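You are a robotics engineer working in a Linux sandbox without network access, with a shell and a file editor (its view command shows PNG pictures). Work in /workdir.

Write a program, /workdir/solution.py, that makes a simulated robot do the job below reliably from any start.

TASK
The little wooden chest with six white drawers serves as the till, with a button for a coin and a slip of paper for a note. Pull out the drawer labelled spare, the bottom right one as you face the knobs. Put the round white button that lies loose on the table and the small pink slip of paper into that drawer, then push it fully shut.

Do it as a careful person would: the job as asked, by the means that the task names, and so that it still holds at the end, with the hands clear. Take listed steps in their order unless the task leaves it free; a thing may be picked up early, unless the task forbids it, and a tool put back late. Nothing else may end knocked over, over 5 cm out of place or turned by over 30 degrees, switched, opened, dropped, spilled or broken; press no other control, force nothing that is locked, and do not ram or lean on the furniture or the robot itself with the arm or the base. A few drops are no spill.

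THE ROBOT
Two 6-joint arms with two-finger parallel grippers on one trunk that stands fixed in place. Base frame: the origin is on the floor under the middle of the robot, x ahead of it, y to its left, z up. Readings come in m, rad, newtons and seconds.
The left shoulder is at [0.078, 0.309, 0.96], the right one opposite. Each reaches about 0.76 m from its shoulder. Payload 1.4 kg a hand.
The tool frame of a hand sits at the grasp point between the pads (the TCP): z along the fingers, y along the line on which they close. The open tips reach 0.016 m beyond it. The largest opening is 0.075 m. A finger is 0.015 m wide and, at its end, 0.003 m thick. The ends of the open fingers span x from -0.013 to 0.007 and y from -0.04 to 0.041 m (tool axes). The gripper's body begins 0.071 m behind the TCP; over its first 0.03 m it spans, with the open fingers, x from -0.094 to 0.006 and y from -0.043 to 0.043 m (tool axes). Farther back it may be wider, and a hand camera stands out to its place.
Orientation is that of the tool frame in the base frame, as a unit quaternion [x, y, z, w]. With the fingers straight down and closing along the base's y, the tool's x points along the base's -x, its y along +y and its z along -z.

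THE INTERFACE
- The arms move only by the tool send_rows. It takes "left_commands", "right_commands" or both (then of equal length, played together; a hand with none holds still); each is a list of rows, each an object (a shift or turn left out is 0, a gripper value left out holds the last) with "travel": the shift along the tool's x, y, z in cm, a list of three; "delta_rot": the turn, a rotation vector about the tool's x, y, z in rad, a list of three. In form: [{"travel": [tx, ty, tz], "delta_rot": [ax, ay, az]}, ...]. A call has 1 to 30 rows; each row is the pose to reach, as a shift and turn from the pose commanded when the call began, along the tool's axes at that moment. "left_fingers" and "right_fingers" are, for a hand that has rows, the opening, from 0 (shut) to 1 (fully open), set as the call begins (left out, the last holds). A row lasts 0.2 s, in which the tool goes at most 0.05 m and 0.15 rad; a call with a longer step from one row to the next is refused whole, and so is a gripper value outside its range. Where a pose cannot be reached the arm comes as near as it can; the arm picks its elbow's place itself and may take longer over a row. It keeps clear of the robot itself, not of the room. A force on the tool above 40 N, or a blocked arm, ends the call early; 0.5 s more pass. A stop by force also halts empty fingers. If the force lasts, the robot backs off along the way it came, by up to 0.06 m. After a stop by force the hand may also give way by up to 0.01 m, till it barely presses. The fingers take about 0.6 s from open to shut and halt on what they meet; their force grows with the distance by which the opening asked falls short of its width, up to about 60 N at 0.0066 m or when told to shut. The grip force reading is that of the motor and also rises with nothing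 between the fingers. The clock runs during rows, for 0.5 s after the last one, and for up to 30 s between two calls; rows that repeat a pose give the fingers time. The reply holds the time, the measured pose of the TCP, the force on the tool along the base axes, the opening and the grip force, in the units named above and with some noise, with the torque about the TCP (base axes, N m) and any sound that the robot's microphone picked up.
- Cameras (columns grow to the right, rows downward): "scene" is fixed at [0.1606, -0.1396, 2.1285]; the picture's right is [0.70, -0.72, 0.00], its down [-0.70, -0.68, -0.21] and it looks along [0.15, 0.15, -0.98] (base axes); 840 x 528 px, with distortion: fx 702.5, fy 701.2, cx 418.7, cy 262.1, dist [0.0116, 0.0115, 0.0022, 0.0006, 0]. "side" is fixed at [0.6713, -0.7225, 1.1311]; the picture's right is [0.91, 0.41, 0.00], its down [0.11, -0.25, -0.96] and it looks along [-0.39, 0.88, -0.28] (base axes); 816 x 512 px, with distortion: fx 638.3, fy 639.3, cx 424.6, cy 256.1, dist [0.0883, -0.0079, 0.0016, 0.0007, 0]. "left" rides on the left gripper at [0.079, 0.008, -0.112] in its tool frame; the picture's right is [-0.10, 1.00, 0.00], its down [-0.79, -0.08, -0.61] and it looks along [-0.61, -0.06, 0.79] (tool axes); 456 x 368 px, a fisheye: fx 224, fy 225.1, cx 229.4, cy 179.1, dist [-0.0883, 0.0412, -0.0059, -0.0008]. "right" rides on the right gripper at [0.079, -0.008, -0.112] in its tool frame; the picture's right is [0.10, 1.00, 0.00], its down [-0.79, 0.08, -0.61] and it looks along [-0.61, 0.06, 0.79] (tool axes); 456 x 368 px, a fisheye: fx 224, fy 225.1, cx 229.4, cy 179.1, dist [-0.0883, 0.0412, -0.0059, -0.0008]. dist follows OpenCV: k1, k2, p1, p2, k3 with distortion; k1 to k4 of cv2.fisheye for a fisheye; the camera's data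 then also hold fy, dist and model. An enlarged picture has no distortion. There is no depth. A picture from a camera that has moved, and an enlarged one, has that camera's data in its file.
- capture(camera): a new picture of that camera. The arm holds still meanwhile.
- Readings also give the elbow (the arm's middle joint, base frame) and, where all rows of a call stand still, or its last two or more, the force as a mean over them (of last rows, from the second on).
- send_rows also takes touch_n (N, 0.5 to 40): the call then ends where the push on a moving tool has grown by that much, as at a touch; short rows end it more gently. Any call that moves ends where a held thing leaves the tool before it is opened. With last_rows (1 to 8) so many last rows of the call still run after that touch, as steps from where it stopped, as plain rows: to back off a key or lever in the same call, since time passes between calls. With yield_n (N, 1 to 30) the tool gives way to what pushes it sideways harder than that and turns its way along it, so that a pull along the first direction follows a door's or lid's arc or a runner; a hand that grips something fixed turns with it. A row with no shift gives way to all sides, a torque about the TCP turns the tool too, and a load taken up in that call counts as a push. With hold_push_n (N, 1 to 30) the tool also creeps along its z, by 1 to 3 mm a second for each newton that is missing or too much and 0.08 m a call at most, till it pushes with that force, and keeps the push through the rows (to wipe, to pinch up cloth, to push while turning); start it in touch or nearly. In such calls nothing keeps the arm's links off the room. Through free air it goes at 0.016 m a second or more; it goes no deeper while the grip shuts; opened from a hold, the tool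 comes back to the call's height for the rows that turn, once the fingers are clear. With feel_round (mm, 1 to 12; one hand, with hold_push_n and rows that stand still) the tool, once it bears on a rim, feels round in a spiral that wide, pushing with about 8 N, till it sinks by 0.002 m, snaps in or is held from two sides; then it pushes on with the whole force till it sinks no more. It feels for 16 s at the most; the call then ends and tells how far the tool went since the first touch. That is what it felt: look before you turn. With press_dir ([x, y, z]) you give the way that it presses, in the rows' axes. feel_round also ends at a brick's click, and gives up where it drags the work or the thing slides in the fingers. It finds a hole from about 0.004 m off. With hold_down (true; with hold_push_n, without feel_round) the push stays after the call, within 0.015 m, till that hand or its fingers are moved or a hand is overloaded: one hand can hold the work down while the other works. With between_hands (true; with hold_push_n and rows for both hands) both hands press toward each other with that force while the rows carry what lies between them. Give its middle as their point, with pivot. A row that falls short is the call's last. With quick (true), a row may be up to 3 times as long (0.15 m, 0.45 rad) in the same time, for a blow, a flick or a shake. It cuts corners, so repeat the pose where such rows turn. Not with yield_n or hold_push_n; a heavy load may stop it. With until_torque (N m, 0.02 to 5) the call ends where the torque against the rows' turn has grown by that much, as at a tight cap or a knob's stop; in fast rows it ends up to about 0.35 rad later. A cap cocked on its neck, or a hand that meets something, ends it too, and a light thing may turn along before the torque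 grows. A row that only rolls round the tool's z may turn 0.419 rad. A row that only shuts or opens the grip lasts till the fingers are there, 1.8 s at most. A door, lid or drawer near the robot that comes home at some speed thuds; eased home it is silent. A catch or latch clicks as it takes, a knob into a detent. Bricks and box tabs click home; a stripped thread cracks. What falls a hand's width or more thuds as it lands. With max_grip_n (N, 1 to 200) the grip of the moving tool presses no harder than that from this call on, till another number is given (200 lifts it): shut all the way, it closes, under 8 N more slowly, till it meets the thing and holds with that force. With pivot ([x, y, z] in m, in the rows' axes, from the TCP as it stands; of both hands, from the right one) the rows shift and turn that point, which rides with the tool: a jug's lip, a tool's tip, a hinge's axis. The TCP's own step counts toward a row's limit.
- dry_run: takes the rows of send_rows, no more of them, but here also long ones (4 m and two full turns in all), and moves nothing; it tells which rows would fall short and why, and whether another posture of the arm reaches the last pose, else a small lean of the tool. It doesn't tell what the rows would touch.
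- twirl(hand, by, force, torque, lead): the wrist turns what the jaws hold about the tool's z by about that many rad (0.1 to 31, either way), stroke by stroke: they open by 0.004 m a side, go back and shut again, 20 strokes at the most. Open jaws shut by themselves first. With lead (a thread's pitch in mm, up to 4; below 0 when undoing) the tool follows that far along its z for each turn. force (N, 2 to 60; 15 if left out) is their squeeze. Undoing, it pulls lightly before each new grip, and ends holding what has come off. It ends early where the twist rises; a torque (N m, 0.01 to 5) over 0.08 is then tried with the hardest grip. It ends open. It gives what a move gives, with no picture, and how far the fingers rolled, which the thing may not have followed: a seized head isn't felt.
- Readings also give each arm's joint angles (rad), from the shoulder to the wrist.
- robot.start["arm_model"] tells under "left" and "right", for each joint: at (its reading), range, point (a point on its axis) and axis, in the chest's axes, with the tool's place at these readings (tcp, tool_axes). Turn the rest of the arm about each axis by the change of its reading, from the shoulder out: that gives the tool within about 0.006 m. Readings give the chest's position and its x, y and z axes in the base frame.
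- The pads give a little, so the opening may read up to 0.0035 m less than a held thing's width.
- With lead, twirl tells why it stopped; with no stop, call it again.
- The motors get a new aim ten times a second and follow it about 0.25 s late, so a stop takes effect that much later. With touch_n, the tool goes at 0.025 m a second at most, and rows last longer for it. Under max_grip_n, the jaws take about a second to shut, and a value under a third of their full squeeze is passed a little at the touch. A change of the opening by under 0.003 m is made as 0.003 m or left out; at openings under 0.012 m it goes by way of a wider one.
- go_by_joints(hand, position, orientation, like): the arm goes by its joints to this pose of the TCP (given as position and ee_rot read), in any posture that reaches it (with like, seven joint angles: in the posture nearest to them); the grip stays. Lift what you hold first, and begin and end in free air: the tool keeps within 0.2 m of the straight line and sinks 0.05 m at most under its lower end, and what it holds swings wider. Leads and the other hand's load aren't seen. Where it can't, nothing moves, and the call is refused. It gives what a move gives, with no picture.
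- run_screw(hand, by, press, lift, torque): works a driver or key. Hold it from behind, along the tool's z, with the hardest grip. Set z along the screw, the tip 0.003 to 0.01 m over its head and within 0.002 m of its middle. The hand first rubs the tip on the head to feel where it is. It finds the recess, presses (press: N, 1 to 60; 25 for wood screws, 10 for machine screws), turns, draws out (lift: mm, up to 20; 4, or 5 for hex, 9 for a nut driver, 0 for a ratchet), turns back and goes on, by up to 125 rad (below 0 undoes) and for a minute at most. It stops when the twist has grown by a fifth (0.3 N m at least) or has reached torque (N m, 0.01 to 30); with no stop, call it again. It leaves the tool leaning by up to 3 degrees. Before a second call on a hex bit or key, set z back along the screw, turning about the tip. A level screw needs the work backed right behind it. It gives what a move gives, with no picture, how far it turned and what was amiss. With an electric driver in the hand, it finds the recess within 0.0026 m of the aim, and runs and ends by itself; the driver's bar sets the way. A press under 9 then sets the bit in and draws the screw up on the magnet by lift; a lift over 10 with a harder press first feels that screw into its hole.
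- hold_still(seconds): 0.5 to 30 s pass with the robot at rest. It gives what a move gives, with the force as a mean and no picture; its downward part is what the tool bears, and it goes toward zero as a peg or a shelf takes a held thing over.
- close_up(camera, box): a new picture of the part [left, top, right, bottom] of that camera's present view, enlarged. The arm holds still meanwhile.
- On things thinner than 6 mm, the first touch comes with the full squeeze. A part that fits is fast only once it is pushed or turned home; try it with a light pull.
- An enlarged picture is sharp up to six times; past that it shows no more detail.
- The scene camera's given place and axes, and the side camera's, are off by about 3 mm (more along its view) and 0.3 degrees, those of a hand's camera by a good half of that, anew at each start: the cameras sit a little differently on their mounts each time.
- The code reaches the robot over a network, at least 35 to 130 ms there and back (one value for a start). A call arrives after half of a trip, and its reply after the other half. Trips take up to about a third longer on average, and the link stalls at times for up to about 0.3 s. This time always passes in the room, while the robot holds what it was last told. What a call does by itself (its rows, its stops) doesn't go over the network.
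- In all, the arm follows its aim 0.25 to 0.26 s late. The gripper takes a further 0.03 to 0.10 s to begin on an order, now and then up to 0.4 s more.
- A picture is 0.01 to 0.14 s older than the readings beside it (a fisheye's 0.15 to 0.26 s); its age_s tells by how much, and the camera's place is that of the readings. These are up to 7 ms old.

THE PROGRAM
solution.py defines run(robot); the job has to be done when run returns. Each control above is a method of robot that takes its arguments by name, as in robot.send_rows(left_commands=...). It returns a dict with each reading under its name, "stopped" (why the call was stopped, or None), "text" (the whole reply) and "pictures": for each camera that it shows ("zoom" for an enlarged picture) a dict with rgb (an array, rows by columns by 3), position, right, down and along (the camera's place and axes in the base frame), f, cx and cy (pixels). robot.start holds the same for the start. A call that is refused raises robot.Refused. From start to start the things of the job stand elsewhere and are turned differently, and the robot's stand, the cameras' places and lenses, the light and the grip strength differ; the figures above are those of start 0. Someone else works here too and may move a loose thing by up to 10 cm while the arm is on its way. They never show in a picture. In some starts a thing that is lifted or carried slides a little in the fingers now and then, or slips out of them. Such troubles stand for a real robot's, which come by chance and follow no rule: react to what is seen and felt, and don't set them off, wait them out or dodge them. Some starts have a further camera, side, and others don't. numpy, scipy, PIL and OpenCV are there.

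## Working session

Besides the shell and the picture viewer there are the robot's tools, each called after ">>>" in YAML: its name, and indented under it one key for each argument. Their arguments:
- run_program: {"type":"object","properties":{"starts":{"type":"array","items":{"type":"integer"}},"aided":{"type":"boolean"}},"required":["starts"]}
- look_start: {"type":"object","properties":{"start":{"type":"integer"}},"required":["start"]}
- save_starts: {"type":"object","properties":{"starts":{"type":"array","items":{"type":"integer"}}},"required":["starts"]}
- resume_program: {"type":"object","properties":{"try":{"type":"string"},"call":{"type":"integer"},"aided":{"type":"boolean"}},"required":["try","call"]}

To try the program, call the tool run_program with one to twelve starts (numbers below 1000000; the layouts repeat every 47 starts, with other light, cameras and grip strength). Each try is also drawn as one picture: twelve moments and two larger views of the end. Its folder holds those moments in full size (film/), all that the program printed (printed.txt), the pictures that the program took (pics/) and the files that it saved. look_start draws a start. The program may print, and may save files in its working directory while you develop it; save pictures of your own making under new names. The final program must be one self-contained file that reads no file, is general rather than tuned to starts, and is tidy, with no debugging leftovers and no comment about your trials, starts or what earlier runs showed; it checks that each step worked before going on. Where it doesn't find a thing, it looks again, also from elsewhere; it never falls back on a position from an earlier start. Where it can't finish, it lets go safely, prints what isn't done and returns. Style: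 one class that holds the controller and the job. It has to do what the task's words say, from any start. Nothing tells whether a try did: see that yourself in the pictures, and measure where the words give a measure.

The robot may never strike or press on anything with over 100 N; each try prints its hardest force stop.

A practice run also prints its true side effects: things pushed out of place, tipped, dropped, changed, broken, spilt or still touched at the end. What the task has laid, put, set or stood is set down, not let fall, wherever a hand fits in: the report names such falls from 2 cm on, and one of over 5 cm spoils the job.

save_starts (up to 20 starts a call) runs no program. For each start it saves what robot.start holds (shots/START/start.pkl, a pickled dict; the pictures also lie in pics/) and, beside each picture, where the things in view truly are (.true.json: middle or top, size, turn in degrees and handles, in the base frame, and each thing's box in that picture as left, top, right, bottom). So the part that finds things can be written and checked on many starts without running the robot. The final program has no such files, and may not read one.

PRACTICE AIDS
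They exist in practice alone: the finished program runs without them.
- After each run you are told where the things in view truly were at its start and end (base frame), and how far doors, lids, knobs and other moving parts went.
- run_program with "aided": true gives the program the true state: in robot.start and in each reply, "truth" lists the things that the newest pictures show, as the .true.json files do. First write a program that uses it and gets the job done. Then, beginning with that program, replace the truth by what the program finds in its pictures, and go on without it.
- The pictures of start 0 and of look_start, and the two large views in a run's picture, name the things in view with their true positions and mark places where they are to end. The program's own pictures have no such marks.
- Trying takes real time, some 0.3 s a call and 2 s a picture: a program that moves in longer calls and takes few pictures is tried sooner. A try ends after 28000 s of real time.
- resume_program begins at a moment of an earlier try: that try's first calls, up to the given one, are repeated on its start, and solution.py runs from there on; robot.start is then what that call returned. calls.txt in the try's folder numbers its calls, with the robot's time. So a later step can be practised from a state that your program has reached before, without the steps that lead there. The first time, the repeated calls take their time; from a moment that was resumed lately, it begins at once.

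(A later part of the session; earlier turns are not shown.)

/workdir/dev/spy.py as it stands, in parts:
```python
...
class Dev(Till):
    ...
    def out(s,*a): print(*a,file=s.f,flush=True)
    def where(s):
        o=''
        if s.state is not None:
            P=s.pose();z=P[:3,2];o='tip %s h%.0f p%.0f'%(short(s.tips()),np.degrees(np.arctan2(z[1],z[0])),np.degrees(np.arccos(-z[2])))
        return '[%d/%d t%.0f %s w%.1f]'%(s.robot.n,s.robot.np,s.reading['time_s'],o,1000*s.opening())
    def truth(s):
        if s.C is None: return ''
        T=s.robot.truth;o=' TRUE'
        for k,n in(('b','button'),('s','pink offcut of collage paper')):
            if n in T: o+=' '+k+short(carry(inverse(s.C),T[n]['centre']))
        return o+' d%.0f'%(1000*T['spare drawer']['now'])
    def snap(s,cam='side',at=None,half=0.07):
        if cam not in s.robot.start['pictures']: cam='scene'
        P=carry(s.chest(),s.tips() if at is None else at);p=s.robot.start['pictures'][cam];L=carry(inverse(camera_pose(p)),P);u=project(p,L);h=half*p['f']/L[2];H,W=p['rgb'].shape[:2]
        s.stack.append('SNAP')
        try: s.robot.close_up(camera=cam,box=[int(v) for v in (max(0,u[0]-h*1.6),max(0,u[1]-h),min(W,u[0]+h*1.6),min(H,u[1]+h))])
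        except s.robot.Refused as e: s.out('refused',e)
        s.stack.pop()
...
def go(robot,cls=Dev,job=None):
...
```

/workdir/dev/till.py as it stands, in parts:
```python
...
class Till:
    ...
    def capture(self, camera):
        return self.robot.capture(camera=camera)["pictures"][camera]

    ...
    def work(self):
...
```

View /workdir/runs/030_start2054/film.png

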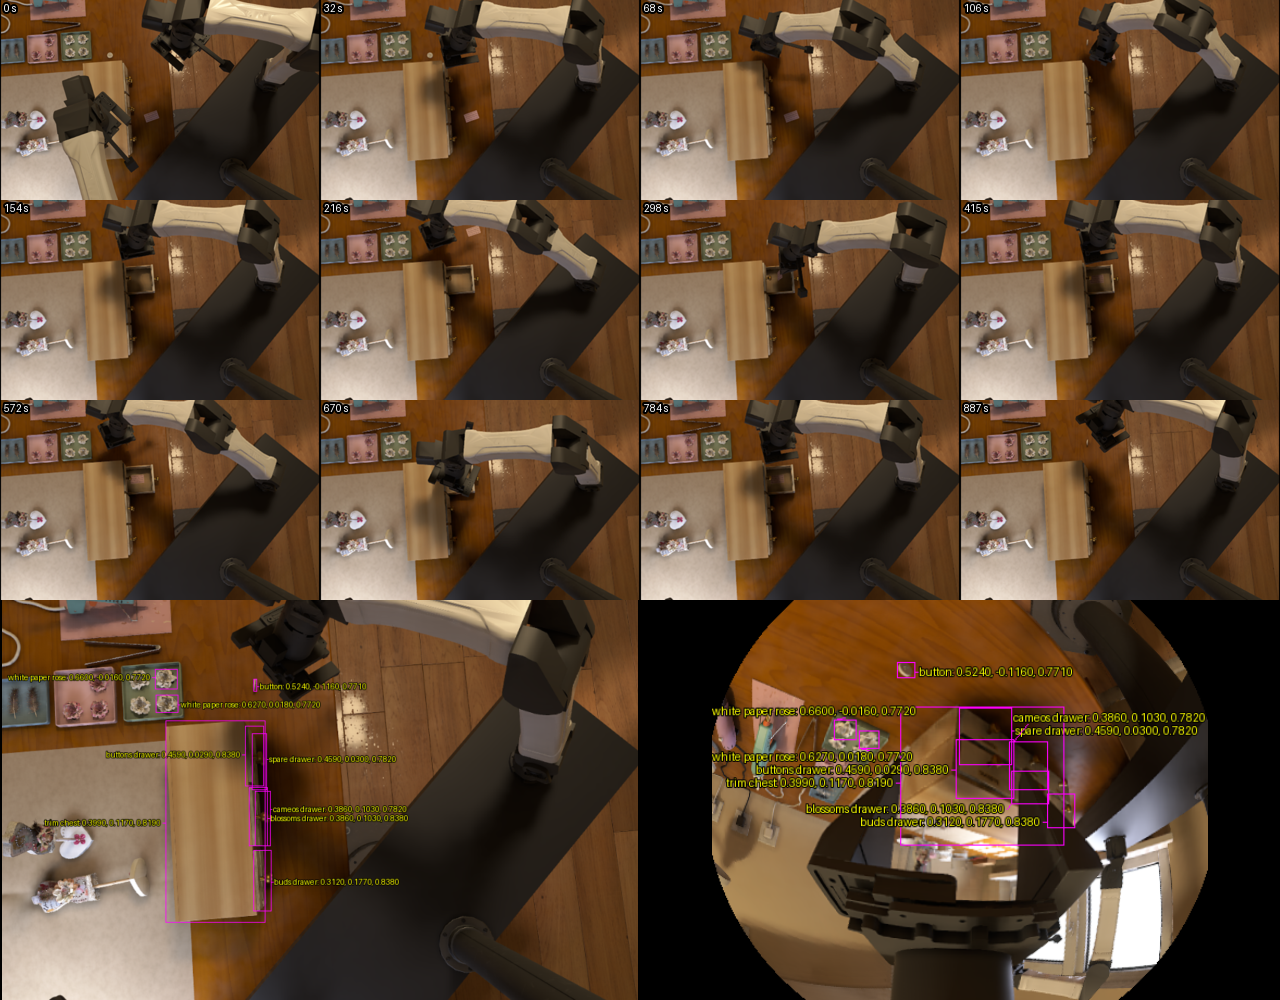

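```bash
cd /workdir; ls runs/030_start2054 runs/030_start2054/film; head -c 2500 runs/030_start2054/calls.txt; ls runs/030_start2054/pics | head -60; cat dev/spy.py; cat dev/wrapper.py; cat dev/droptest.py
```

```text
runs/030_start2054:
calls.txt
film
film.png
pics
printed.txt
solution.py

runs/030_start2054/film:
00_0s.png
01_32s.png
02_68s.png
03_106s.png
04_154s.png
05_216s.png
06_298s.png
07_415s.png
08_572s.png
09_670s.png
10_784s.png
11_887s.png
1 2.9 s send_rows
2 3.0 s capture
3 8.4 s send_rows
4 9.5 s hold_still
5 9.6 s close_up
6 12.8 s send_rows
7 13.8 s hold_still
8 13.9 s close_up
9 16.1 s send_rows
10 17.1 s hold_still
11 17.3 s close_up
12 17.8 s close_up
13 19.8 s send_rows
14 20.9 s hold_still
15 20.9 s close_up
16 21.4 s capture
17 22.8 s send_rows
18 23.9 s hold_still
19 24.0 s close_up
20 24.6 s capture
21 26.5 s send_rows
22 27.6 s hold_still
23 27.7 s close_up
24 28.7 s capture
25 29.0 s close_up
26 30.2 s hold_still
27 30.3 s close_up
28 31.2 s capture
29 31.7 s close_up
30 34.8 s send_rows
31 35.9 s hold_still
32 36.0 s close_up
33 38.9 s send_rows
34 40.3 s send_rows
35 42.0 s send_rows
36 44.6 s send_rows
37 46.0 s send_rows
38 48.0 s send_rows
39 50.3 s send_rows
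40 52.6 s send_rows
41 53.7 s hold_still
42 53.8 s close_up
43 54.7 s capture
44 55.0 s close_up
45 56.5 s send_rows
46 58.1 s send_rows
47 59.2 s hold_still
48 59.3 s close_up
49 59.8 s close_up
50 61.5 s send_rows
51 62.7 s send_rows
52 64.5 s send_rows
53 66.7 s send_rows
54 68.5 s send_rows
55 70.9 s send_rows
56 71.7 s send_rows
57 73.7 s send_rows
58 75.3 s send_rows
59 76.4 s hold_still
60 76.5 s close_up
61 77.5 s capture
62 77.8 s close_up
63 82.9 s send_rows
64 84.0 s hold_still
65 84.0 s close_up
66 84.7 s close_up
67 87.0 s send_rows
68 88.0 s send_rows
69 89.5 s send_rows
70 90.9 s send_rows
71 92.2 s send_rows
72 93.6 s send_rows
73 94.8 s send_rows
74 96.0 s send_rows
75 97.2 s send_rows
76 98.6 s send_rows
77 100.0 s send_rows
78 101.3 s send_rows
79 102.5 s send_rows
80 103.7 s send_rows
81 104.8 s send_rows
82 106.0 s send_rows
83 107.4 s send_rows
84 108.7 s send_rows
85 110.1 s send_rows
86 111.3 s send_rows
87 112.7 s send_rows
88 113.9 s send_rows
89 115.5 s send_rows
90 116.7 s send_rows
91 117.8 s hold_still
92 117.9 s close_up
93 118.0 s close_up
94 122.7 s send_rows
95 124.1 s send_rows
96 125.2 s hold_still
97 125.2 s close_up
98 126.9 s send_rows
99 127.7 s send_rows
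100 128.5 s send_rows
101 129.3 s send_rows
102 130.7 s send_rows
103 131.5 s send_rows
104 133.4 s send_rows
105 136.2 s send_rows
106 137.8 s send_rows
107 139.2 s send_rows
108 140.8 s send_rows
109 143.0 s send_rows
110 145.4 s send_rows
111 147.0 s send_rows
112 148.1 s hold_still
113 148.2 s close_up
114 148.6 s close_up
115 150.7 s send_rows
116 151.7 s hold_still
117 151.8 s close_up
118 152.4 s close_up
119 154.2 s send_rows
120 156.5 s send_rows
121 157.6 s hold_still
122 157.7 s close_up
123 158.3 s capture
124 158.6000_left.json
000_left.png
000_right.json
000_right.png
000_scene.json
000_scene.png
000_side.json
000_side.png
002_scene.json
002_scene.png
006_zoom.json
006_zoom.png
010_zoom.json
010_zoom.png
013_zoom.json
013_zoom.png
014_zoom.json
014_zoom.png
018_zoom.json
018_zoom.png
019_right.json
019_right.png
022_zoom.json
022_zoom.png
023_right.json
023_right.png
027_zoom.json
027_zoom.png
028_right.json
028_right.png
029_zoom.json
029_zoom.png
031_zoom.json
031_zoom.png
032_right.json
032_right.png
033_zoom.json
033_zoom.png
037_zoom.json
037_zoom.png
050_zoom.json
050_zoom.png
051_right.json
051_right.png
052_zoom.json
052_zoom.png
057_zoom.json
057_zoom.png
058_zoom.json
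058_zoom.png
072_zoom.json
072_zoom.png
073_right.json
073_right.png
074_zoom.json
074_zoom.png
078_zoom.json
078_zoom.png
079_zoom.json
079_zoom.png
"""dev harness: runs Till with a log of calls, pictures and method results"""
import sys,pickle,time,traceback,copy;sys.path.insert(0,'/workdir/dev')
import till
from till import *
np.set_printoptions(precision=1,suppress=True,linewidth=200)
KEYS=('state','spread','seen_at','drawn','edge','mount','reading','load','aim','held')
class Spy:
    def __init__(s,robot): s.r=robot;s.start=robot.start;s.Refused=robot.Refused;s.log=[];s.owner=None;s.truth={};s.n=0;s.np=0;s.note(robot.start)
    def note(s,r):
        for t in r.get('truth') or []:
            if t['name']!='button' or t['centre'][2]<.815: s.truth[t['name']]=t
    def __getattr__(s,n):
        f=getattr(s.r,n)
        def call(**kw):
            r=f(**kw);o=s.owner;s.n+=1;s.note(r)
            if 'right_commands' in kw or 'left_commands' in kw:
                s.log.append(('move','/'.join(o.stack),kw,{k:v for k,v in r.items() if k!='truth'}))
                x=[l for l in r['text'].split('\n') if not l.startswith(('stops so far','left_','right_','chest','time_s','right joints','left joints'))]
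                if x: o.out('   !',s.n,x)
            for k,p in r.get('pictures',{}).items():
                s.log.append(('pic','/'.join(o.stack[-2:]),p,o.reading,r.get('truth'),{k:copy.copy(getattr(o,k)) for k in KEYS},kw.get('camera')));s.np+=1
            return r
        return call
def short(v):
    if isinstance(v,np.ndarray): return str((1000*v).round(1)) if v.size<=3 else 'A'
    if isinstance(v,float): return '%.4g'%v
    if isinstance(v,list): return 'L%d'%len(v)
    if isinstance(v,tuple): return '('+','.join(short(x) for x in v)+')'
    return 'D' if isinstance(v,dict) else str(v)
class Dev(Till):
    SNAP=()
    def __init__(s,robot):
        s.stack=[];s.f=open('trace.txt','w');super().__init__(Spy(robot));s.robot.owner=s;s.C=None
        t=s.robot.truth.get('spare drawer')
        if t: s.C=frame(turn(-Z*np.pi/4),[*t['handles'][0][:2],.76])@frame(origin=[0,.0195,0])
    def out(s,*a): print(*a,file=s.f,flush=True)
    def where(s):
        o=''
        if s.state is not None:
            P=s.pose();z=P[:3,2];o='tip %s h%.0f p%.0f'%(short(s.tips()),np.degrees(np.arctan2(z[1],z[0])),np.degrees(np.arccos(-z[2])))
        return '[%d/%d t%.0f %s w%.1f]'%(s.robot.n,s.robot.np,s.reading['time_s'],o,1000*s.opening())
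    def truth(s):
        if s.C is None: return ''
        T=s.robot.truth;o=' TRUE'
        for k,n in(('b','button'),('s','pink offcut of collage paper')):
            if n in T: o+=' '+k+short(carry(inverse(s.C),T[n]['centre']))
        return o+' d%.0f'%(1000*T['spare drawer']['now'])
    def snap(s,cam='side',at=None,half=0.07):
        if cam not in s.robot.start['pictures']: cam='scene'
        P=carry(s.chest(),s.tips() if at is None else at);p=s.robot.start['pictures'][cam];L=carry(inverse(camera_pose(p)),P);u=project(p,L);h=half*p['f']/L[2];H,W=p['rgb'].shape[:2]
        s.stack.append('SNAP')
        try: s.robot.close_up(camera=cam,box=[int(v) for v in (max(0,u[0]-h*1.6),max(0,u[1]-h),min(W,u[0]+h*1.6),min(H,u[1]+h))])
        except s.robot.Refused as e: s.out('refused',e)
        s.stack.pop()
def wrap(name,cls):
    f=getattr(cls,name)
    def g(s,*a,**k):
        s.stack.append(name);t0=time.process_time()
        if name in BIG: s.out(' '*len(s.stack)+'>',name,*[short(x) for x in a])
        try: r=f(s,*a,**k)
        finally: s.stack.pop()
        if name in QUIET: s.out(' '*len(s.stack),name,short(r[0]) if name=='match_chest' else short(r));return r
        s.out(' '*len(s.stack),name,*[short(x) for x in a if not isinstance(x,dict)][:2],'->',short(r),s.where(),s.truth() if name in TR else '','cpu%.0f'%(time.process_time()-t0) if name in BIG else '')
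        if name in s.SNAP: s.snap()
        return r
    setattr(Dev,name,g)
BIG='find_chest find_edge lay_out pull_drawer shut_drawer slide take_button take_slip lay_down in_drawer'.split()
QUIET=['match_chest','fit_fingers'];TR=['look_at','measure_drawer','in_drawer']
for n in BIG+QUIET+'look_at measure_drawer grip relax settle travel'.split(): wrap(n,Till)
_mf=till.match_flat
def go(robot,cls=Dev,job=None):
    s=cls(robot)
    def mf(*a):
        r=_mf(*a);s.out(' '*len(s.stack),'   flat',a[1],a[3],'%.2f'%r[0]);return r
    till.match_flat=mf
    try: (job or cls.work)(s)
    except Exception: s.out(traceback.format_exc());print(traceback.format_exc()[-600:])
    finally:
        s.out('edge',s.edge,'stowed',s.stowed);
        pickle.dump(dict(start=s.robot.start,log=s.robot.log),open('log.pkl','wb'))
import sys;sys.path.insert(0,'/workdir/dev')
from spy import *
def run(robot): go(robot)
import sys;sys.path.insert(0,'/workdir/dev')
from spy import *
class Drop(Dev):
    dropped=()
    def follow(s,corners,**o):
        if s.held and s.held not in s.dropped and s.drawn>0 and 'lay_down' in s.stack:
            s.dropped+=(s.held,)
            rng=np.random.default_rng(int(1e6*abs(s.reading['right_position'][0]))+len(s.dropped))
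            P=through([s.pose(),*corners],0.02);k=int(rng.uniform(.25,.8)*len(P))
            for i in range(0,k,25): s.send(P[i:min(k,i+25)])
            s.out('DROP',s.held,s.where());print('drop',s.held,(1000*s.tips()).round())
            s.grip(s.opening()+0.015);s.grip(0.0)
            return 'the held thing left the tool'
        return super().follow(corners,**o)
def run(robot): go(robot,Drop)
```

```bash
cd /workdir && cp dev/wrapper.py solution.py && cat dev/moves.py dev/sheet.py dev/tr.sh dev/det.py; sed -n 150,200p runs/030_start2054/calls.txt | tr '\n' ';'; echo; grep -v -E "send_rows$|hold_still$|close_up$|capture$" runs/030_start20{54,44,58}/calls.txt | head
```

```text
import sys;sys.path.insert(0,'/workdir/dev')
from rep import *
np.set_printoptions(precision=1,suppress=True,linewidth=200)
run=sys.argv[1];D=load(run);t=None;n=0;k=-1;t0,t1=map(float,sys.argv[2:4])
for e in D['log']:
    if e[0]=='pic': k+=1;continue
    if not t0<=e[3]['time_s']<=t1 or 'right_commands' not in e[2]: prev=e[3];continue
    t=at(run,min(k+1,len(pics(run))-1));t.reading=prev;A=t.pose();a=t.tips();t.reading=prev=e[3]
    row=e[2]['right_commands'][-1];d=carry(A@frame(turn(row['delta_rot']),np.array(row['travel'])/100),TIP)-a
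    print(e[3]['time_s'],e[1].split('/')[-1],len(e[2]['right_commands']),'cmd',1000*d,'tip',1000*t.tips(),'F',t.chest()[:3,:3].T@e[3]['right_ft_force'],e[3]['right_grip_width'],e[3]['stopped'] or '')
import pickle,sys,cv2,numpy as np,glob
def run(d):
    d=str(d).split('_');return glob.glob(f'/workdir/runs/{int(d[0]):03d}_'+(f'start{d[1]}' if d[1:] else '*'))[0]
def load(d): return pickle.load(open(run(d)+'/log.pkl','rb'))
def sheet(ims,n=4,w=456,h=456,out='/tmp/a.png',labels=None):
    L=[]
    for i,a in enumerate(ims):
        k=min(w/a.shape[1],h/a.shape[0]);a=cv2.resize(a,None,fx=k,fy=k,interpolation=cv2.INTER_AREA if k<1 else cv2.INTER_CUBIC)
        o=np.zeros((h,w,3),np.uint8);o[:a.shape[0],:a.shape[1]]=a[:h,:w,::-1]
        cv2.putText(o,str(labels[i] if labels else i),(3,16),0,0.55,(0,255,255),1);L.append(o)
    while len(L)%n:L.append(L[0]*0)
    cv2.imwrite(out,np.vstack([np.hstack(L[k:k+n]) for k in range(0,len(L),n)]))
if __name__=='__main__':
    P=[e for e in load(sys.argv[1])['log'] if e[0]=='pic']
    n,w,h=map(int,sys.argv[2].split(','));ids=[int(x) for x in sys.argv[3:]] or range(len(P))
    sheet([P[i][2]['rgb'] for i in ids],n,w,h,labels=[f'{i} {P[i][1]}' for i in ids])
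#!/bin/bash
# tr.sh RUNDIR from to
f=$(ls -d /workdir/runs/$1)/trace.txt
grep -nv -e travel -e settle -e '> [a-z_]* *[a-z]*$' $f | sed -E 's/ +/ /g; s/\[ /[/g; s/TRUE/T/; s/match_chest/mc/; s/ cpu[0-9]+//; s/\.[0-9]+ ?([] ])/\1/g' > /dev/null
python3 - "$f" ${2:-0} ${3:-9999} <<'PY'
import sys,re
out='';
for i,l in enumerate(open(sys.argv[1])):
    if not int(sys.argv[2])<=i<=int(sys.argv[3]): continue
    w=l.split()
    if not w or w[0] in('travel','settle','>'): continue
    if w[0]=='match_chest': out+='m%d '%(100*float(w[-1]));continue
    if w[0]=='flat': out+='f%d '%(100*float(w[-1]));continue
    l=' '.join(w).replace('[ ','[').replace(' ]',']').replace('TRUE','T')
    l=re.sub(r'\[([-\d. ]+)\]',lambda m:'('+','.join('%.0f'%float(x) for x in m.group(1).split())+')',l)
    if w[0]=='look_at': l=re.sub(r' tip .*?w[\d.]+','',l)
    print(out+'|%d '%i+l[:200]);out=''
print(out)
PY
# grasps and slides of a run: det.py 020
import sys,re,glob
g=lambda l:[float(x) for x in re.search(r'tip \[(.*?)\]',l).group(1).split()]
tr=lambda l,k:[float(x) for x in re.search(k+r'\[(.*?)\]',l[l.index('TRUE'):]).group(1).split()]
for f in sorted(glob.glob(f'/workdir/runs/{sys.argv[1]}_*/trace.txt')):
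  L=open(f).read().split('\n');o=[];ctx=''
  for i,l in enumerate(L):
    w=l.split()
    if w[:1]==['>']: ctx=' '.join(w[1:3])
    T=[x for x in L[:i] if 'TRUE' in x][-1:];N=[x for x in L[i:] if 'TRUE' in x][:1]
    if ctx=='take_button' and w[:2]==['grip','0']:
        p=g(l);b=tr(T[0],'b') if T else (0,0);o.append('B(%.0f,%.0f)%s z%.1f d(%.0f,%.0f) %s'%(b[0],b[1],''.join(w[-3:-1]),p[2],p[0]-b[0],p[1]-b[1],w[-1][:-1]))
    if ctx=='take_slip' and w[:2]==['grip','0']: o.append('S '+w[-1][:-1])
    if ctx.startswith('slide') and w[:1]==['relax'] and T and N:
        k=ctx[6];p=g(l);a=tr(T[0],k);b=tr(N[0],k);o.append('~%s(%.0f,%.0f)>(%.0f,%.0f) tip(%.0f,%.0f,%.0f)%s'%(k,*a[:2],*b[:2],*p,w[-2]))
  print(f.split('/')[3][9:],*o,sep=' | ')
150 183.9 s send_rows;151 185.0 s hold_still;152 185.1 s close_up;153 185.9 s capture;154 186.2 s close_up;155 188.1 s send_rows;156 189.2 s hold_still;157 189.3 s close_up;158 190.0 s close_up;159 191.8 s send_rows;160 193.4 s send_rows;161 194.5 s hold_still;162 194.6 s close_up;163 195.4 s capture;164 195.7 s close_up;165 197.6 s send_rows;166 198.7 s hold_still;167 198.8 s close_up;168 199.4 s close_up;169 201.2 s send_rows;170 202.6 s send_rows;171 203.7 s hold_still;172 203.8 s close_up;173 204.6 s capture;174 204.9 s close_up;175 206.7 s send_rows;176 207.8 s hold_still;177 207.9 s close_up;178 208.5 s close_up;179 210.4 s send_rows;180 211.8 s send_rows;181 212.9 s hold_still;182 213.0 s close_up;183 213.8 s capture;184 214.1 s close_up;185 216.0 s send_rows;186 217.1 s hold_still;187 217.2 s close_up;188 217.7 s close_up;189 219.6 s send_rows;190 221.4 s send_rows;191 222.5 s hold_still;192 222.6 s close_up;193 223.2 s capture;194 223.4 s close_up;195 225.3 s send_rows;196 226.4 s hold_still;197 226.5 s close_up;198 226.9 s close_up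;199 228.8 s send_rows;200 230.2 s send_rows;
```

View /workdir/runs/030_start2044/film.png

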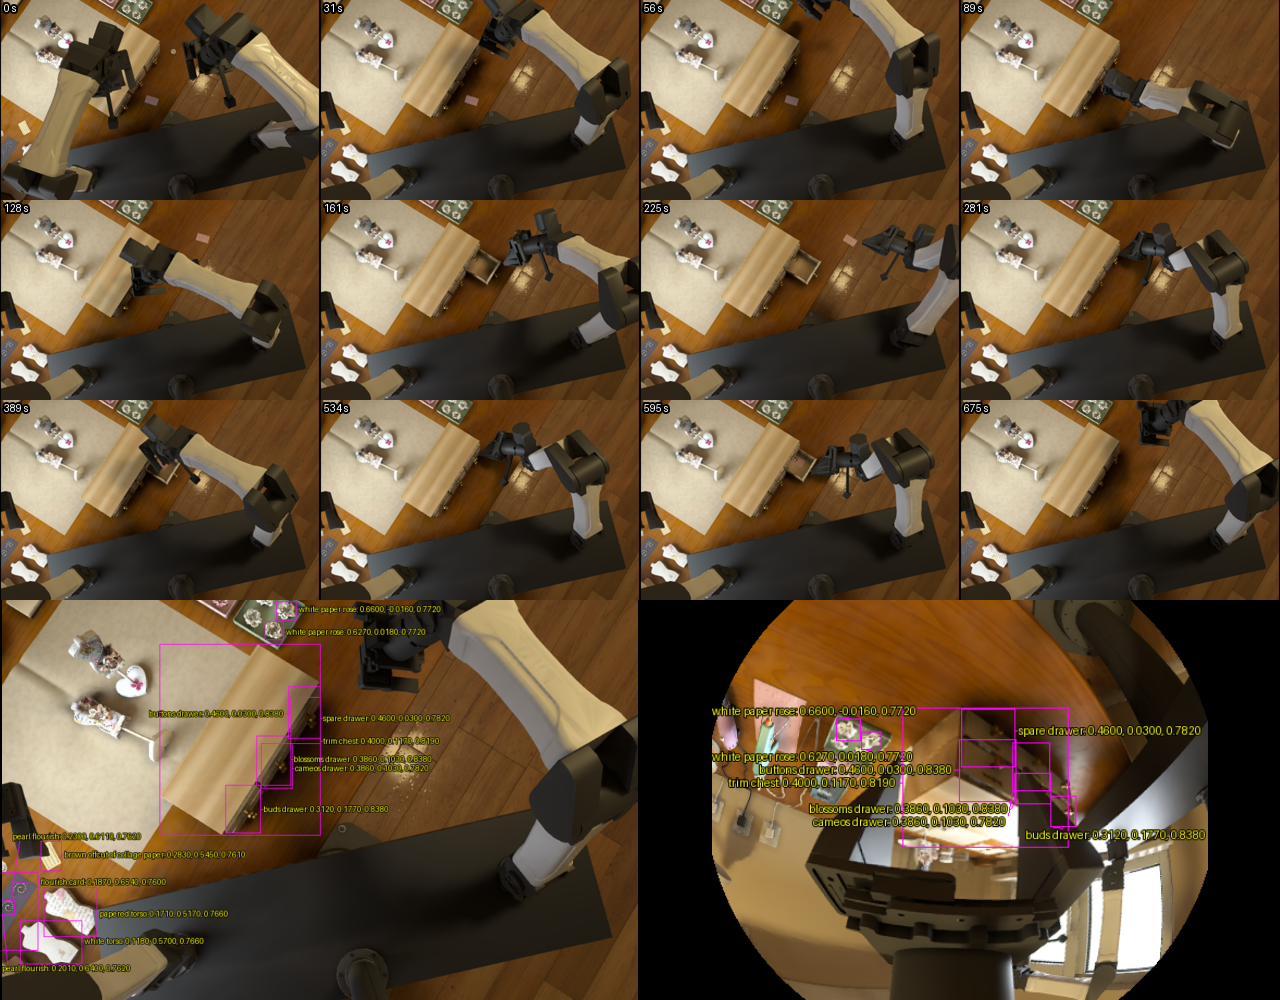

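```bash
cd /workdir && cat > solution.py <<'EOF'
import sys;sys.path.insert(0,'/workdir/dev')
from spy import *
class Stop(BaseException): pass
class Watch(Dev):
    def holds(s):
        had=s.held;r=super().holds()
        if had and not r:
            s.out('LOST',s.where(),s.truth())
            s.snap('scene',half=0.2);s.robot.capture(camera='right');s.out(s.truth());raise Stop
        return r
def job(s):
    try: s.work()
    except Stop: pass
def run(robot): go(robot,Watch,job)
EOF
```

```text
(no output)
```

>>> run_program:
  starts: [2054,2044,2058]
  aided: true

```text
start 2054: the program ran to its end; ended at 262 s after 196 calls; force stops 0; side effects: none; picture: runs/031_start2054/film.png
truly, at the start (base frame, m): spare drawer middle [0.459, 0.03, 0.782], slid to 0.0 (shut 0.0, open 0.095); button middle [0.544, -0.037, 0.762], turned 176.0 degrees; pink offcut of collage paper middle [0.276, 0.035, 0.761], its own corners [[0.276, 0.006, 0.76], [0.301, 0.05, 0.76], [0.275, 0.065, 0.76], [0.25, 0.021, 0.76]], 100% lying open; buds drawer middle [0.312, 0.177, 0.838], slid to 0.0 (shut 0.0, open 0.095); blossoms drawer middle [0.386, 0.103, 0.838], slid to 0.0 (shut 0.0, open 0.095); trim chest middle [0.399, 0.117, 0.819], turned -45.0 degrees; glue sticks drawer middle [0.312, 0.177, 0.782], slid to 0.0 (shut 0.0, open 0.095); cameos drawer middle [0.386, 0.103, 0.782], slid to 0.0 (shut 0.0, open 0.095); buttons drawer middle [0.459, 0.03, 0.838], slid to 0.0 (shut 0.0, open 0.095); pearl-trimmed dress form middle [0.581, 0.315, 0.872], turned -57.0 degrees; peach-rose dress form middle [0.503, 0.361, 0.779], turned -38.0 degrees; kraft paper sheet middle [0.534, 0.379, 0.761], its own corners [[0.218, 0.398, 0.76], [0.564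, 0.052, 0.76], [0.861, 0.35, 0.76], [0.516, 0.695, 0.76]], 100% lying open; white paper rose middle [0.627, 0.018, 0.772], turned -180.0 degrees; white paper rose middle [0.661, 0.053, 0.772], turned -126.0 degrees; green rose tray middle [0.661, 0.018, 0.767], turned -45.0 degrees
truly, at the end (base frame, m): spare drawer middle [0.459, 0.03, 0.782], slid to 0.0 (shut 0.0, open 0.095); button middle [0.459, 0.029, 0.773], turned 169.0 degrees; pink offcut of collage paper middle [0.473, 0.029, 0.774], its own corners [[0.468, 0.001, 0.773], [0.501, 0.038, 0.771], [0.479, 0.058, 0.773], [0.446, 0.021, 0.776]], 100% lying open; buttons drawer middle [0.459, 0.03, 0.838], slid to 0.0 (shut 0.0, open 0.095); brown offcut of collage paper middle [0.283, 0.545, 0.761], its own corners [[0.263, 0.523, 0.76], [0.311, 0.538, 0.76], [0.302, 0.566, 0.76], [0.254, 0.552, 0.76]], 100% lying open; papered torso middle [0.171, 0.517, 0.766], turned -45.0 degrees; blossoms drawer middle [0.386, 0.103, 0.838], slid to 0.0 (shut 0.0, open 0.095); pearl flourish middle [0.23, 0.611, 0.762], turned -45.0 degrees; trim chest middle [0.399, 0.117, 0.819], turned -45.0 degrees; white paper rose middle [0.627, 0.018, 0.772], turned -180.0 degrees; white torso middle [0.118, 0.57, 0.766], turned -45.0 degrees; cameos drawer middle [0.386, 0.103, 0.782], slid to 0.0 (shut 0.0, open 0.095); white paper rose middle [0.66, -0.016, 0.772], turned -82.0 degrees; pearl flourish middle [0.201, 0.64, 0.762], turned -45.0 degrees; buds drawer middle [0.312, 0.177, 0.838], slid to 0.0 (shut 0.0, open 0.095); flourish card middle [0.187, 0.654, 0.76], turned -45.0 degrees
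truly, parts that move: spare drawer slides from 0 (shut) to 95 (open) mm: 0 at the start, 0 to 95 on the way, 0 at the end; buds drawer slides from 0 (shut) to 95 (open) mm: 0 at the start, 0 to 0 on the way, 0 at the end; blossoms drawer slides from 0 (shut) to 95 (open) mm: 0 at the start, 0 to 0 on the way, 0 at the end; glue sticks drawer slides from 0 (shut) to 95 (open) mm: 0 at the start, 0 to 0 on the way, 0 at the end; cameos drawer slides from 0 (shut) to 95 (open) mm: 0 at the start, 0 to 0 on the way, 0 at the end; buttons drawer slides from 0 (shut) to 95 (open) mm: 0 at the start, 0 to 0 on the way, 0 at the end
Done: the button and the slip are in the drawer, and it is shut.

start 2044: the program ran to its end; ended at 258 s after 202 calls; force stops 0; side effects: none; picture: runs/031_start2044/film.png
truly, at the start (base frame, m): spare drawer middle [0.459, 0.03, 0.782], slid to 0.0 (shut 0.0, open 0.095); button middle [0.448, -0.093, 0.762], turned -169.0 degrees; pink offcut of collage paper middle [0.276, 0.035, 0.761], its own corners [[0.276, 0.006, 0.76], [0.301, 0.05, 0.76], [0.275, 0.065, 0.76], [0.25, 0.021, 0.76]], 100% lying open; buds drawer middle [0.312, 0.177, 0.838], slid to 0.0 (shut 0.0, open 0.095); blossoms drawer middle [0.386, 0.103, 0.838], slid to 0.0 (shut 0.0, open 0.095); trim chest middle [0.399, 0.117, 0.819], turned -45.0 degrees; glue sticks drawer middle [0.312, 0.177, 0.782], slid to 0.0 (shut 0.0, open 0.095); cameos drawer middle [0.386, 0.103, 0.782], slid to 0.0 (shut 0.0, open 0.095); buttons drawer middle [0.459, 0.03, 0.838], slid to 0.0 (shut 0.0, open 0.095); pearl-trimmed dress form middle [0.581, 0.315, 0.872], turned -57.0 degrees; peach-rose dress form middle [0.503, 0.361, 0.779], turned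 -38.0 degrees; white paper rose middle [0.627, 0.018, 0.772], turned -180.0 degrees; kraft paper sheet middle [0.534, 0.379, 0.761], its own corners [[0.218, 0.398, 0.76], [0.564, 0.052, 0.76], [0.861, 0.35, 0.76], [0.516, 0.695, 0.76]], 100% lying open; white paper rose middle [0.661, 0.053, 0.772], turned -126.0 degrees; green rose tray middle [0.661, 0.018, 0.767], turned -45.0 degrees; white paper rose middle [0.66, -0.016, 0.772], turned -82.0 degrees
truly, at the end (base frame, m): spare drawer middle [0.46, 0.03, 0.782], slid to 0.0 (shut 0.0, open 0.095); button middle [0.463, 0.034, 0.773], turned 159.0 degrees; pink offcut of collage paper middle [0.476, 0.03, 0.774], its own corners [[0.469, 0.002, 0.772], [0.504, 0.037, 0.771], [0.483, 0.058, 0.774], [0.448, 0.023, 0.776]], 100% lying open; buttons drawer middle [0.46, 0.03, 0.838], slid to 0.0 (shut 0.0, open 0.095); brown offcut of collage paper middle [0.283, 0.545, 0.761], its own corners [[0.263, 0.523, 0.76], [0.311, 0.538, 0.76], [0.302, 0.566, 0.76], [0.254, 0.552, 0.76]], 100% lying open; papered torso middle [0.171, 0.517, 0.766], turned -45.0 degrees; blossoms drawer middle [0.386, 0.103, 0.838], slid to 0.0 (shut 0.0, open 0.095); pearl flourish middle [0.23, 0.611, 0.762], turned -45.0 degrees; white paper rose middle [0.627, 0.018, 0.772], turned -180.0 degrees; trim chest middle [0.4, 0.117, 0.819], turned -45.0 degrees; white torso middle [0.118, 0.57, 0.766], turned -45.0 degrees; white paper rose middle [0.66, -0.016, 0.772], turned -82.0 degrees; cameos drawer middle [0.386, 0.103, 0.782], slid to 0.0 (shut 0.0, open 0.095); pearl flourish middle [0.201, 0.64, 0.762], turned -45.0 degrees; buds drawer middle [0.312, 0.177, 0.838], slid to 0.0 (shut 0.0, open 0.095); flourish card middle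 [0.187, 0.654, 0.76], turned -45.0 degrees
truly, parts that move: spare drawer slides from 0 (shut) to 95 (open) mm: 0 at the start, 0 to 94.1 on the way, 0 at the end; buds drawer slides from 0 (shut) to 95 (open) mm: 0 at the start, 0 to 0 on the way, 0 at the end; blossoms drawer slides from 0 (shut) to 95 (open) mm: 0 at the start, 0 to 0 on the way, 0 at the end; glue sticks drawer slides from 0 (shut) to 95 (open) mm: 0 at the start, 0 to 0 on the way, 0 at the end; cameos drawer slides from 0 (shut) to 95 (open) mm: 0 at the start, 0 to 0 on the way, 0 at the end; buttons drawer slides from 0 (shut) to 95 (open) mm: 0 at the start, 0 to 0 on the way, 0 at the end
Done: the button and the slip are in the drawer, and it is shut.

start 2058: the program ran to its end; ended at 249 s after 193 calls; force stops 0; side effects: none; picture: runs/031_start2058/film.png
truly, at the start (base frame, m): spare drawer middle [0.459, 0.03, 0.782], slid to 0.0 (shut 0.0, open 0.095); button middle [0.535, -0.025, 0.762], turned 148.0 degrees; pink offcut of collage paper middle [0.276, 0.035, 0.761], its own corners [[0.276, 0.006, 0.76], [0.301, 0.05, 0.76], [0.275, 0.065, 0.76], [0.25, 0.021, 0.76]], 100% lying open; brown offcut of collage paper middle [0.283, 0.545, 0.761], its own corners [[0.263, 0.523, 0.76], [0.311, 0.538, 0.76], [0.302, 0.566, 0.76], [0.254, 0.552, 0.76]], 100% lying open; papered torso middle [0.171, 0.517, 0.766], turned -45.0 degrees; pearl flourish middle [0.23, 0.611, 0.762], turned -45.0 degrees; white torso middle [0.118, 0.57, 0.766], turned -45.0 degrees; pearl flourish middle [0.201, 0.64, 0.762], turned -45.0 degrees; buttons drawer middle [0.459, 0.03, 0.838], slid to 0.0 (shut 0.0, open 0.095); flourish card middle [0.187, 0.654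, 0.76], turned -45.0 degrees; buds drawer middle [0.312, 0.177, 0.838], slid to 0.0 (shut 0.0, open 0.095); rhinestone flourish middle [0.172, 0.669, 0.762], turned -45.0 degrees; blossoms drawer middle [0.386, 0.103, 0.838], slid to 0.0 (shut 0.0, open 0.095); peach-rose dress form middle [0.503, 0.361, 0.779], turned -38.0 degrees; white lace strip middle [0.233, 0.7, 0.761], its own corners [[0.163, 0.758, 0.76], [0.278, 0.622, 0.76], [0.303, 0.642, 0.76], [0.187, 0.779, 0.761]], 100% lying open; bare torso middle [0.065, 0.623, 0.766], turned -45.0 degrees
truly, at the end (base frame, m): spare drawer middle [0.459, 0.03, 0.782], slid to 0.0 (shut 0.0, open 0.095); button middle [0.455, 0.028, 0.773], turned 137.0 degrees; pink offcut of collage paper middle [0.474, 0.037, 0.773], its own corners [[0.471, 0.008, 0.773], [0.501, 0.048, 0.771], [0.477, 0.066, 0.771], [0.448, 0.026, 0.777]], 100% lying open; buttons drawer middle [0.459, 0.03, 0.838], slid to 0.0 (shut 0.0, open 0.095); brown offcut of collage paper middle [0.283, 0.545, 0.761], its own corners [[0.263, 0.523, 0.76], [0.311, 0.538, 0.76], [0.302, 0.566, 0.76], [0.254, 0.552, 0.76]], 100% lying open; papered torso middle [0.171, 0.517, 0.766], turned -45.0 degrees; blossoms drawer middle [0.386, 0.103, 0.838], slid to 0.0 (shut 0.0, open 0.095); pearl flourish middle [0.23, 0.611, 0.762], turned -45.0 degrees; white torso middle [0.118, 0.57, 0.766], turned -45.0 degrees; trim chest middle [0.399, 0.117, 0.819], turned -45.0 degrees; white paper rose middle [0.627, 0.018, 0.772], turned -180.0 degrees; pearl flourish middle [0.201, 0.64, 0.762], turned -45.0 degrees; cameos drawer middle [0.386, 0.103, 0.782], slid to 0.0 (shut 0.0, open 0.095); white paper rose middle [0.66, -0.016, 0.772], turned -82.0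 degrees; flourish card middle [0.187, 0.654, 0.76], turned -45.0 degrees; buds drawer middle [0.312, 0.177, 0.838], slid to 0.0 (shut 0.0, open 0.095)
truly, parts that move: spare drawer slides from 0 (shut) to 95 (open) mm: 0 at the start, 0 to 94.4 on the way, 0 at the end; buttons drawer slides from 0 (shut) to 95 (open) mm: 0 at the start, 0 to 0 on the way, 0 at the end; buds drawer slides from 0 (shut) to 95 (open) mm: 0 at the start, 0 to 0 on the way, 0 at the end; blossoms drawer slides from 0 (shut) to 95 (open) mm: 0 at the start, 0 to 0 on the way, 0 at the end; cameos drawer slides from 0 (shut) to 95 (open) mm: 0 at the start, 0 to 0 on the way, 0 at the end; glue sticks drawer slides from 0 (shut) to 95 (open) mm: 0 at the start, 0 to 0 on the way, 0 at the end
Done: the button and the slip are in the drawer, and it is shut.
```

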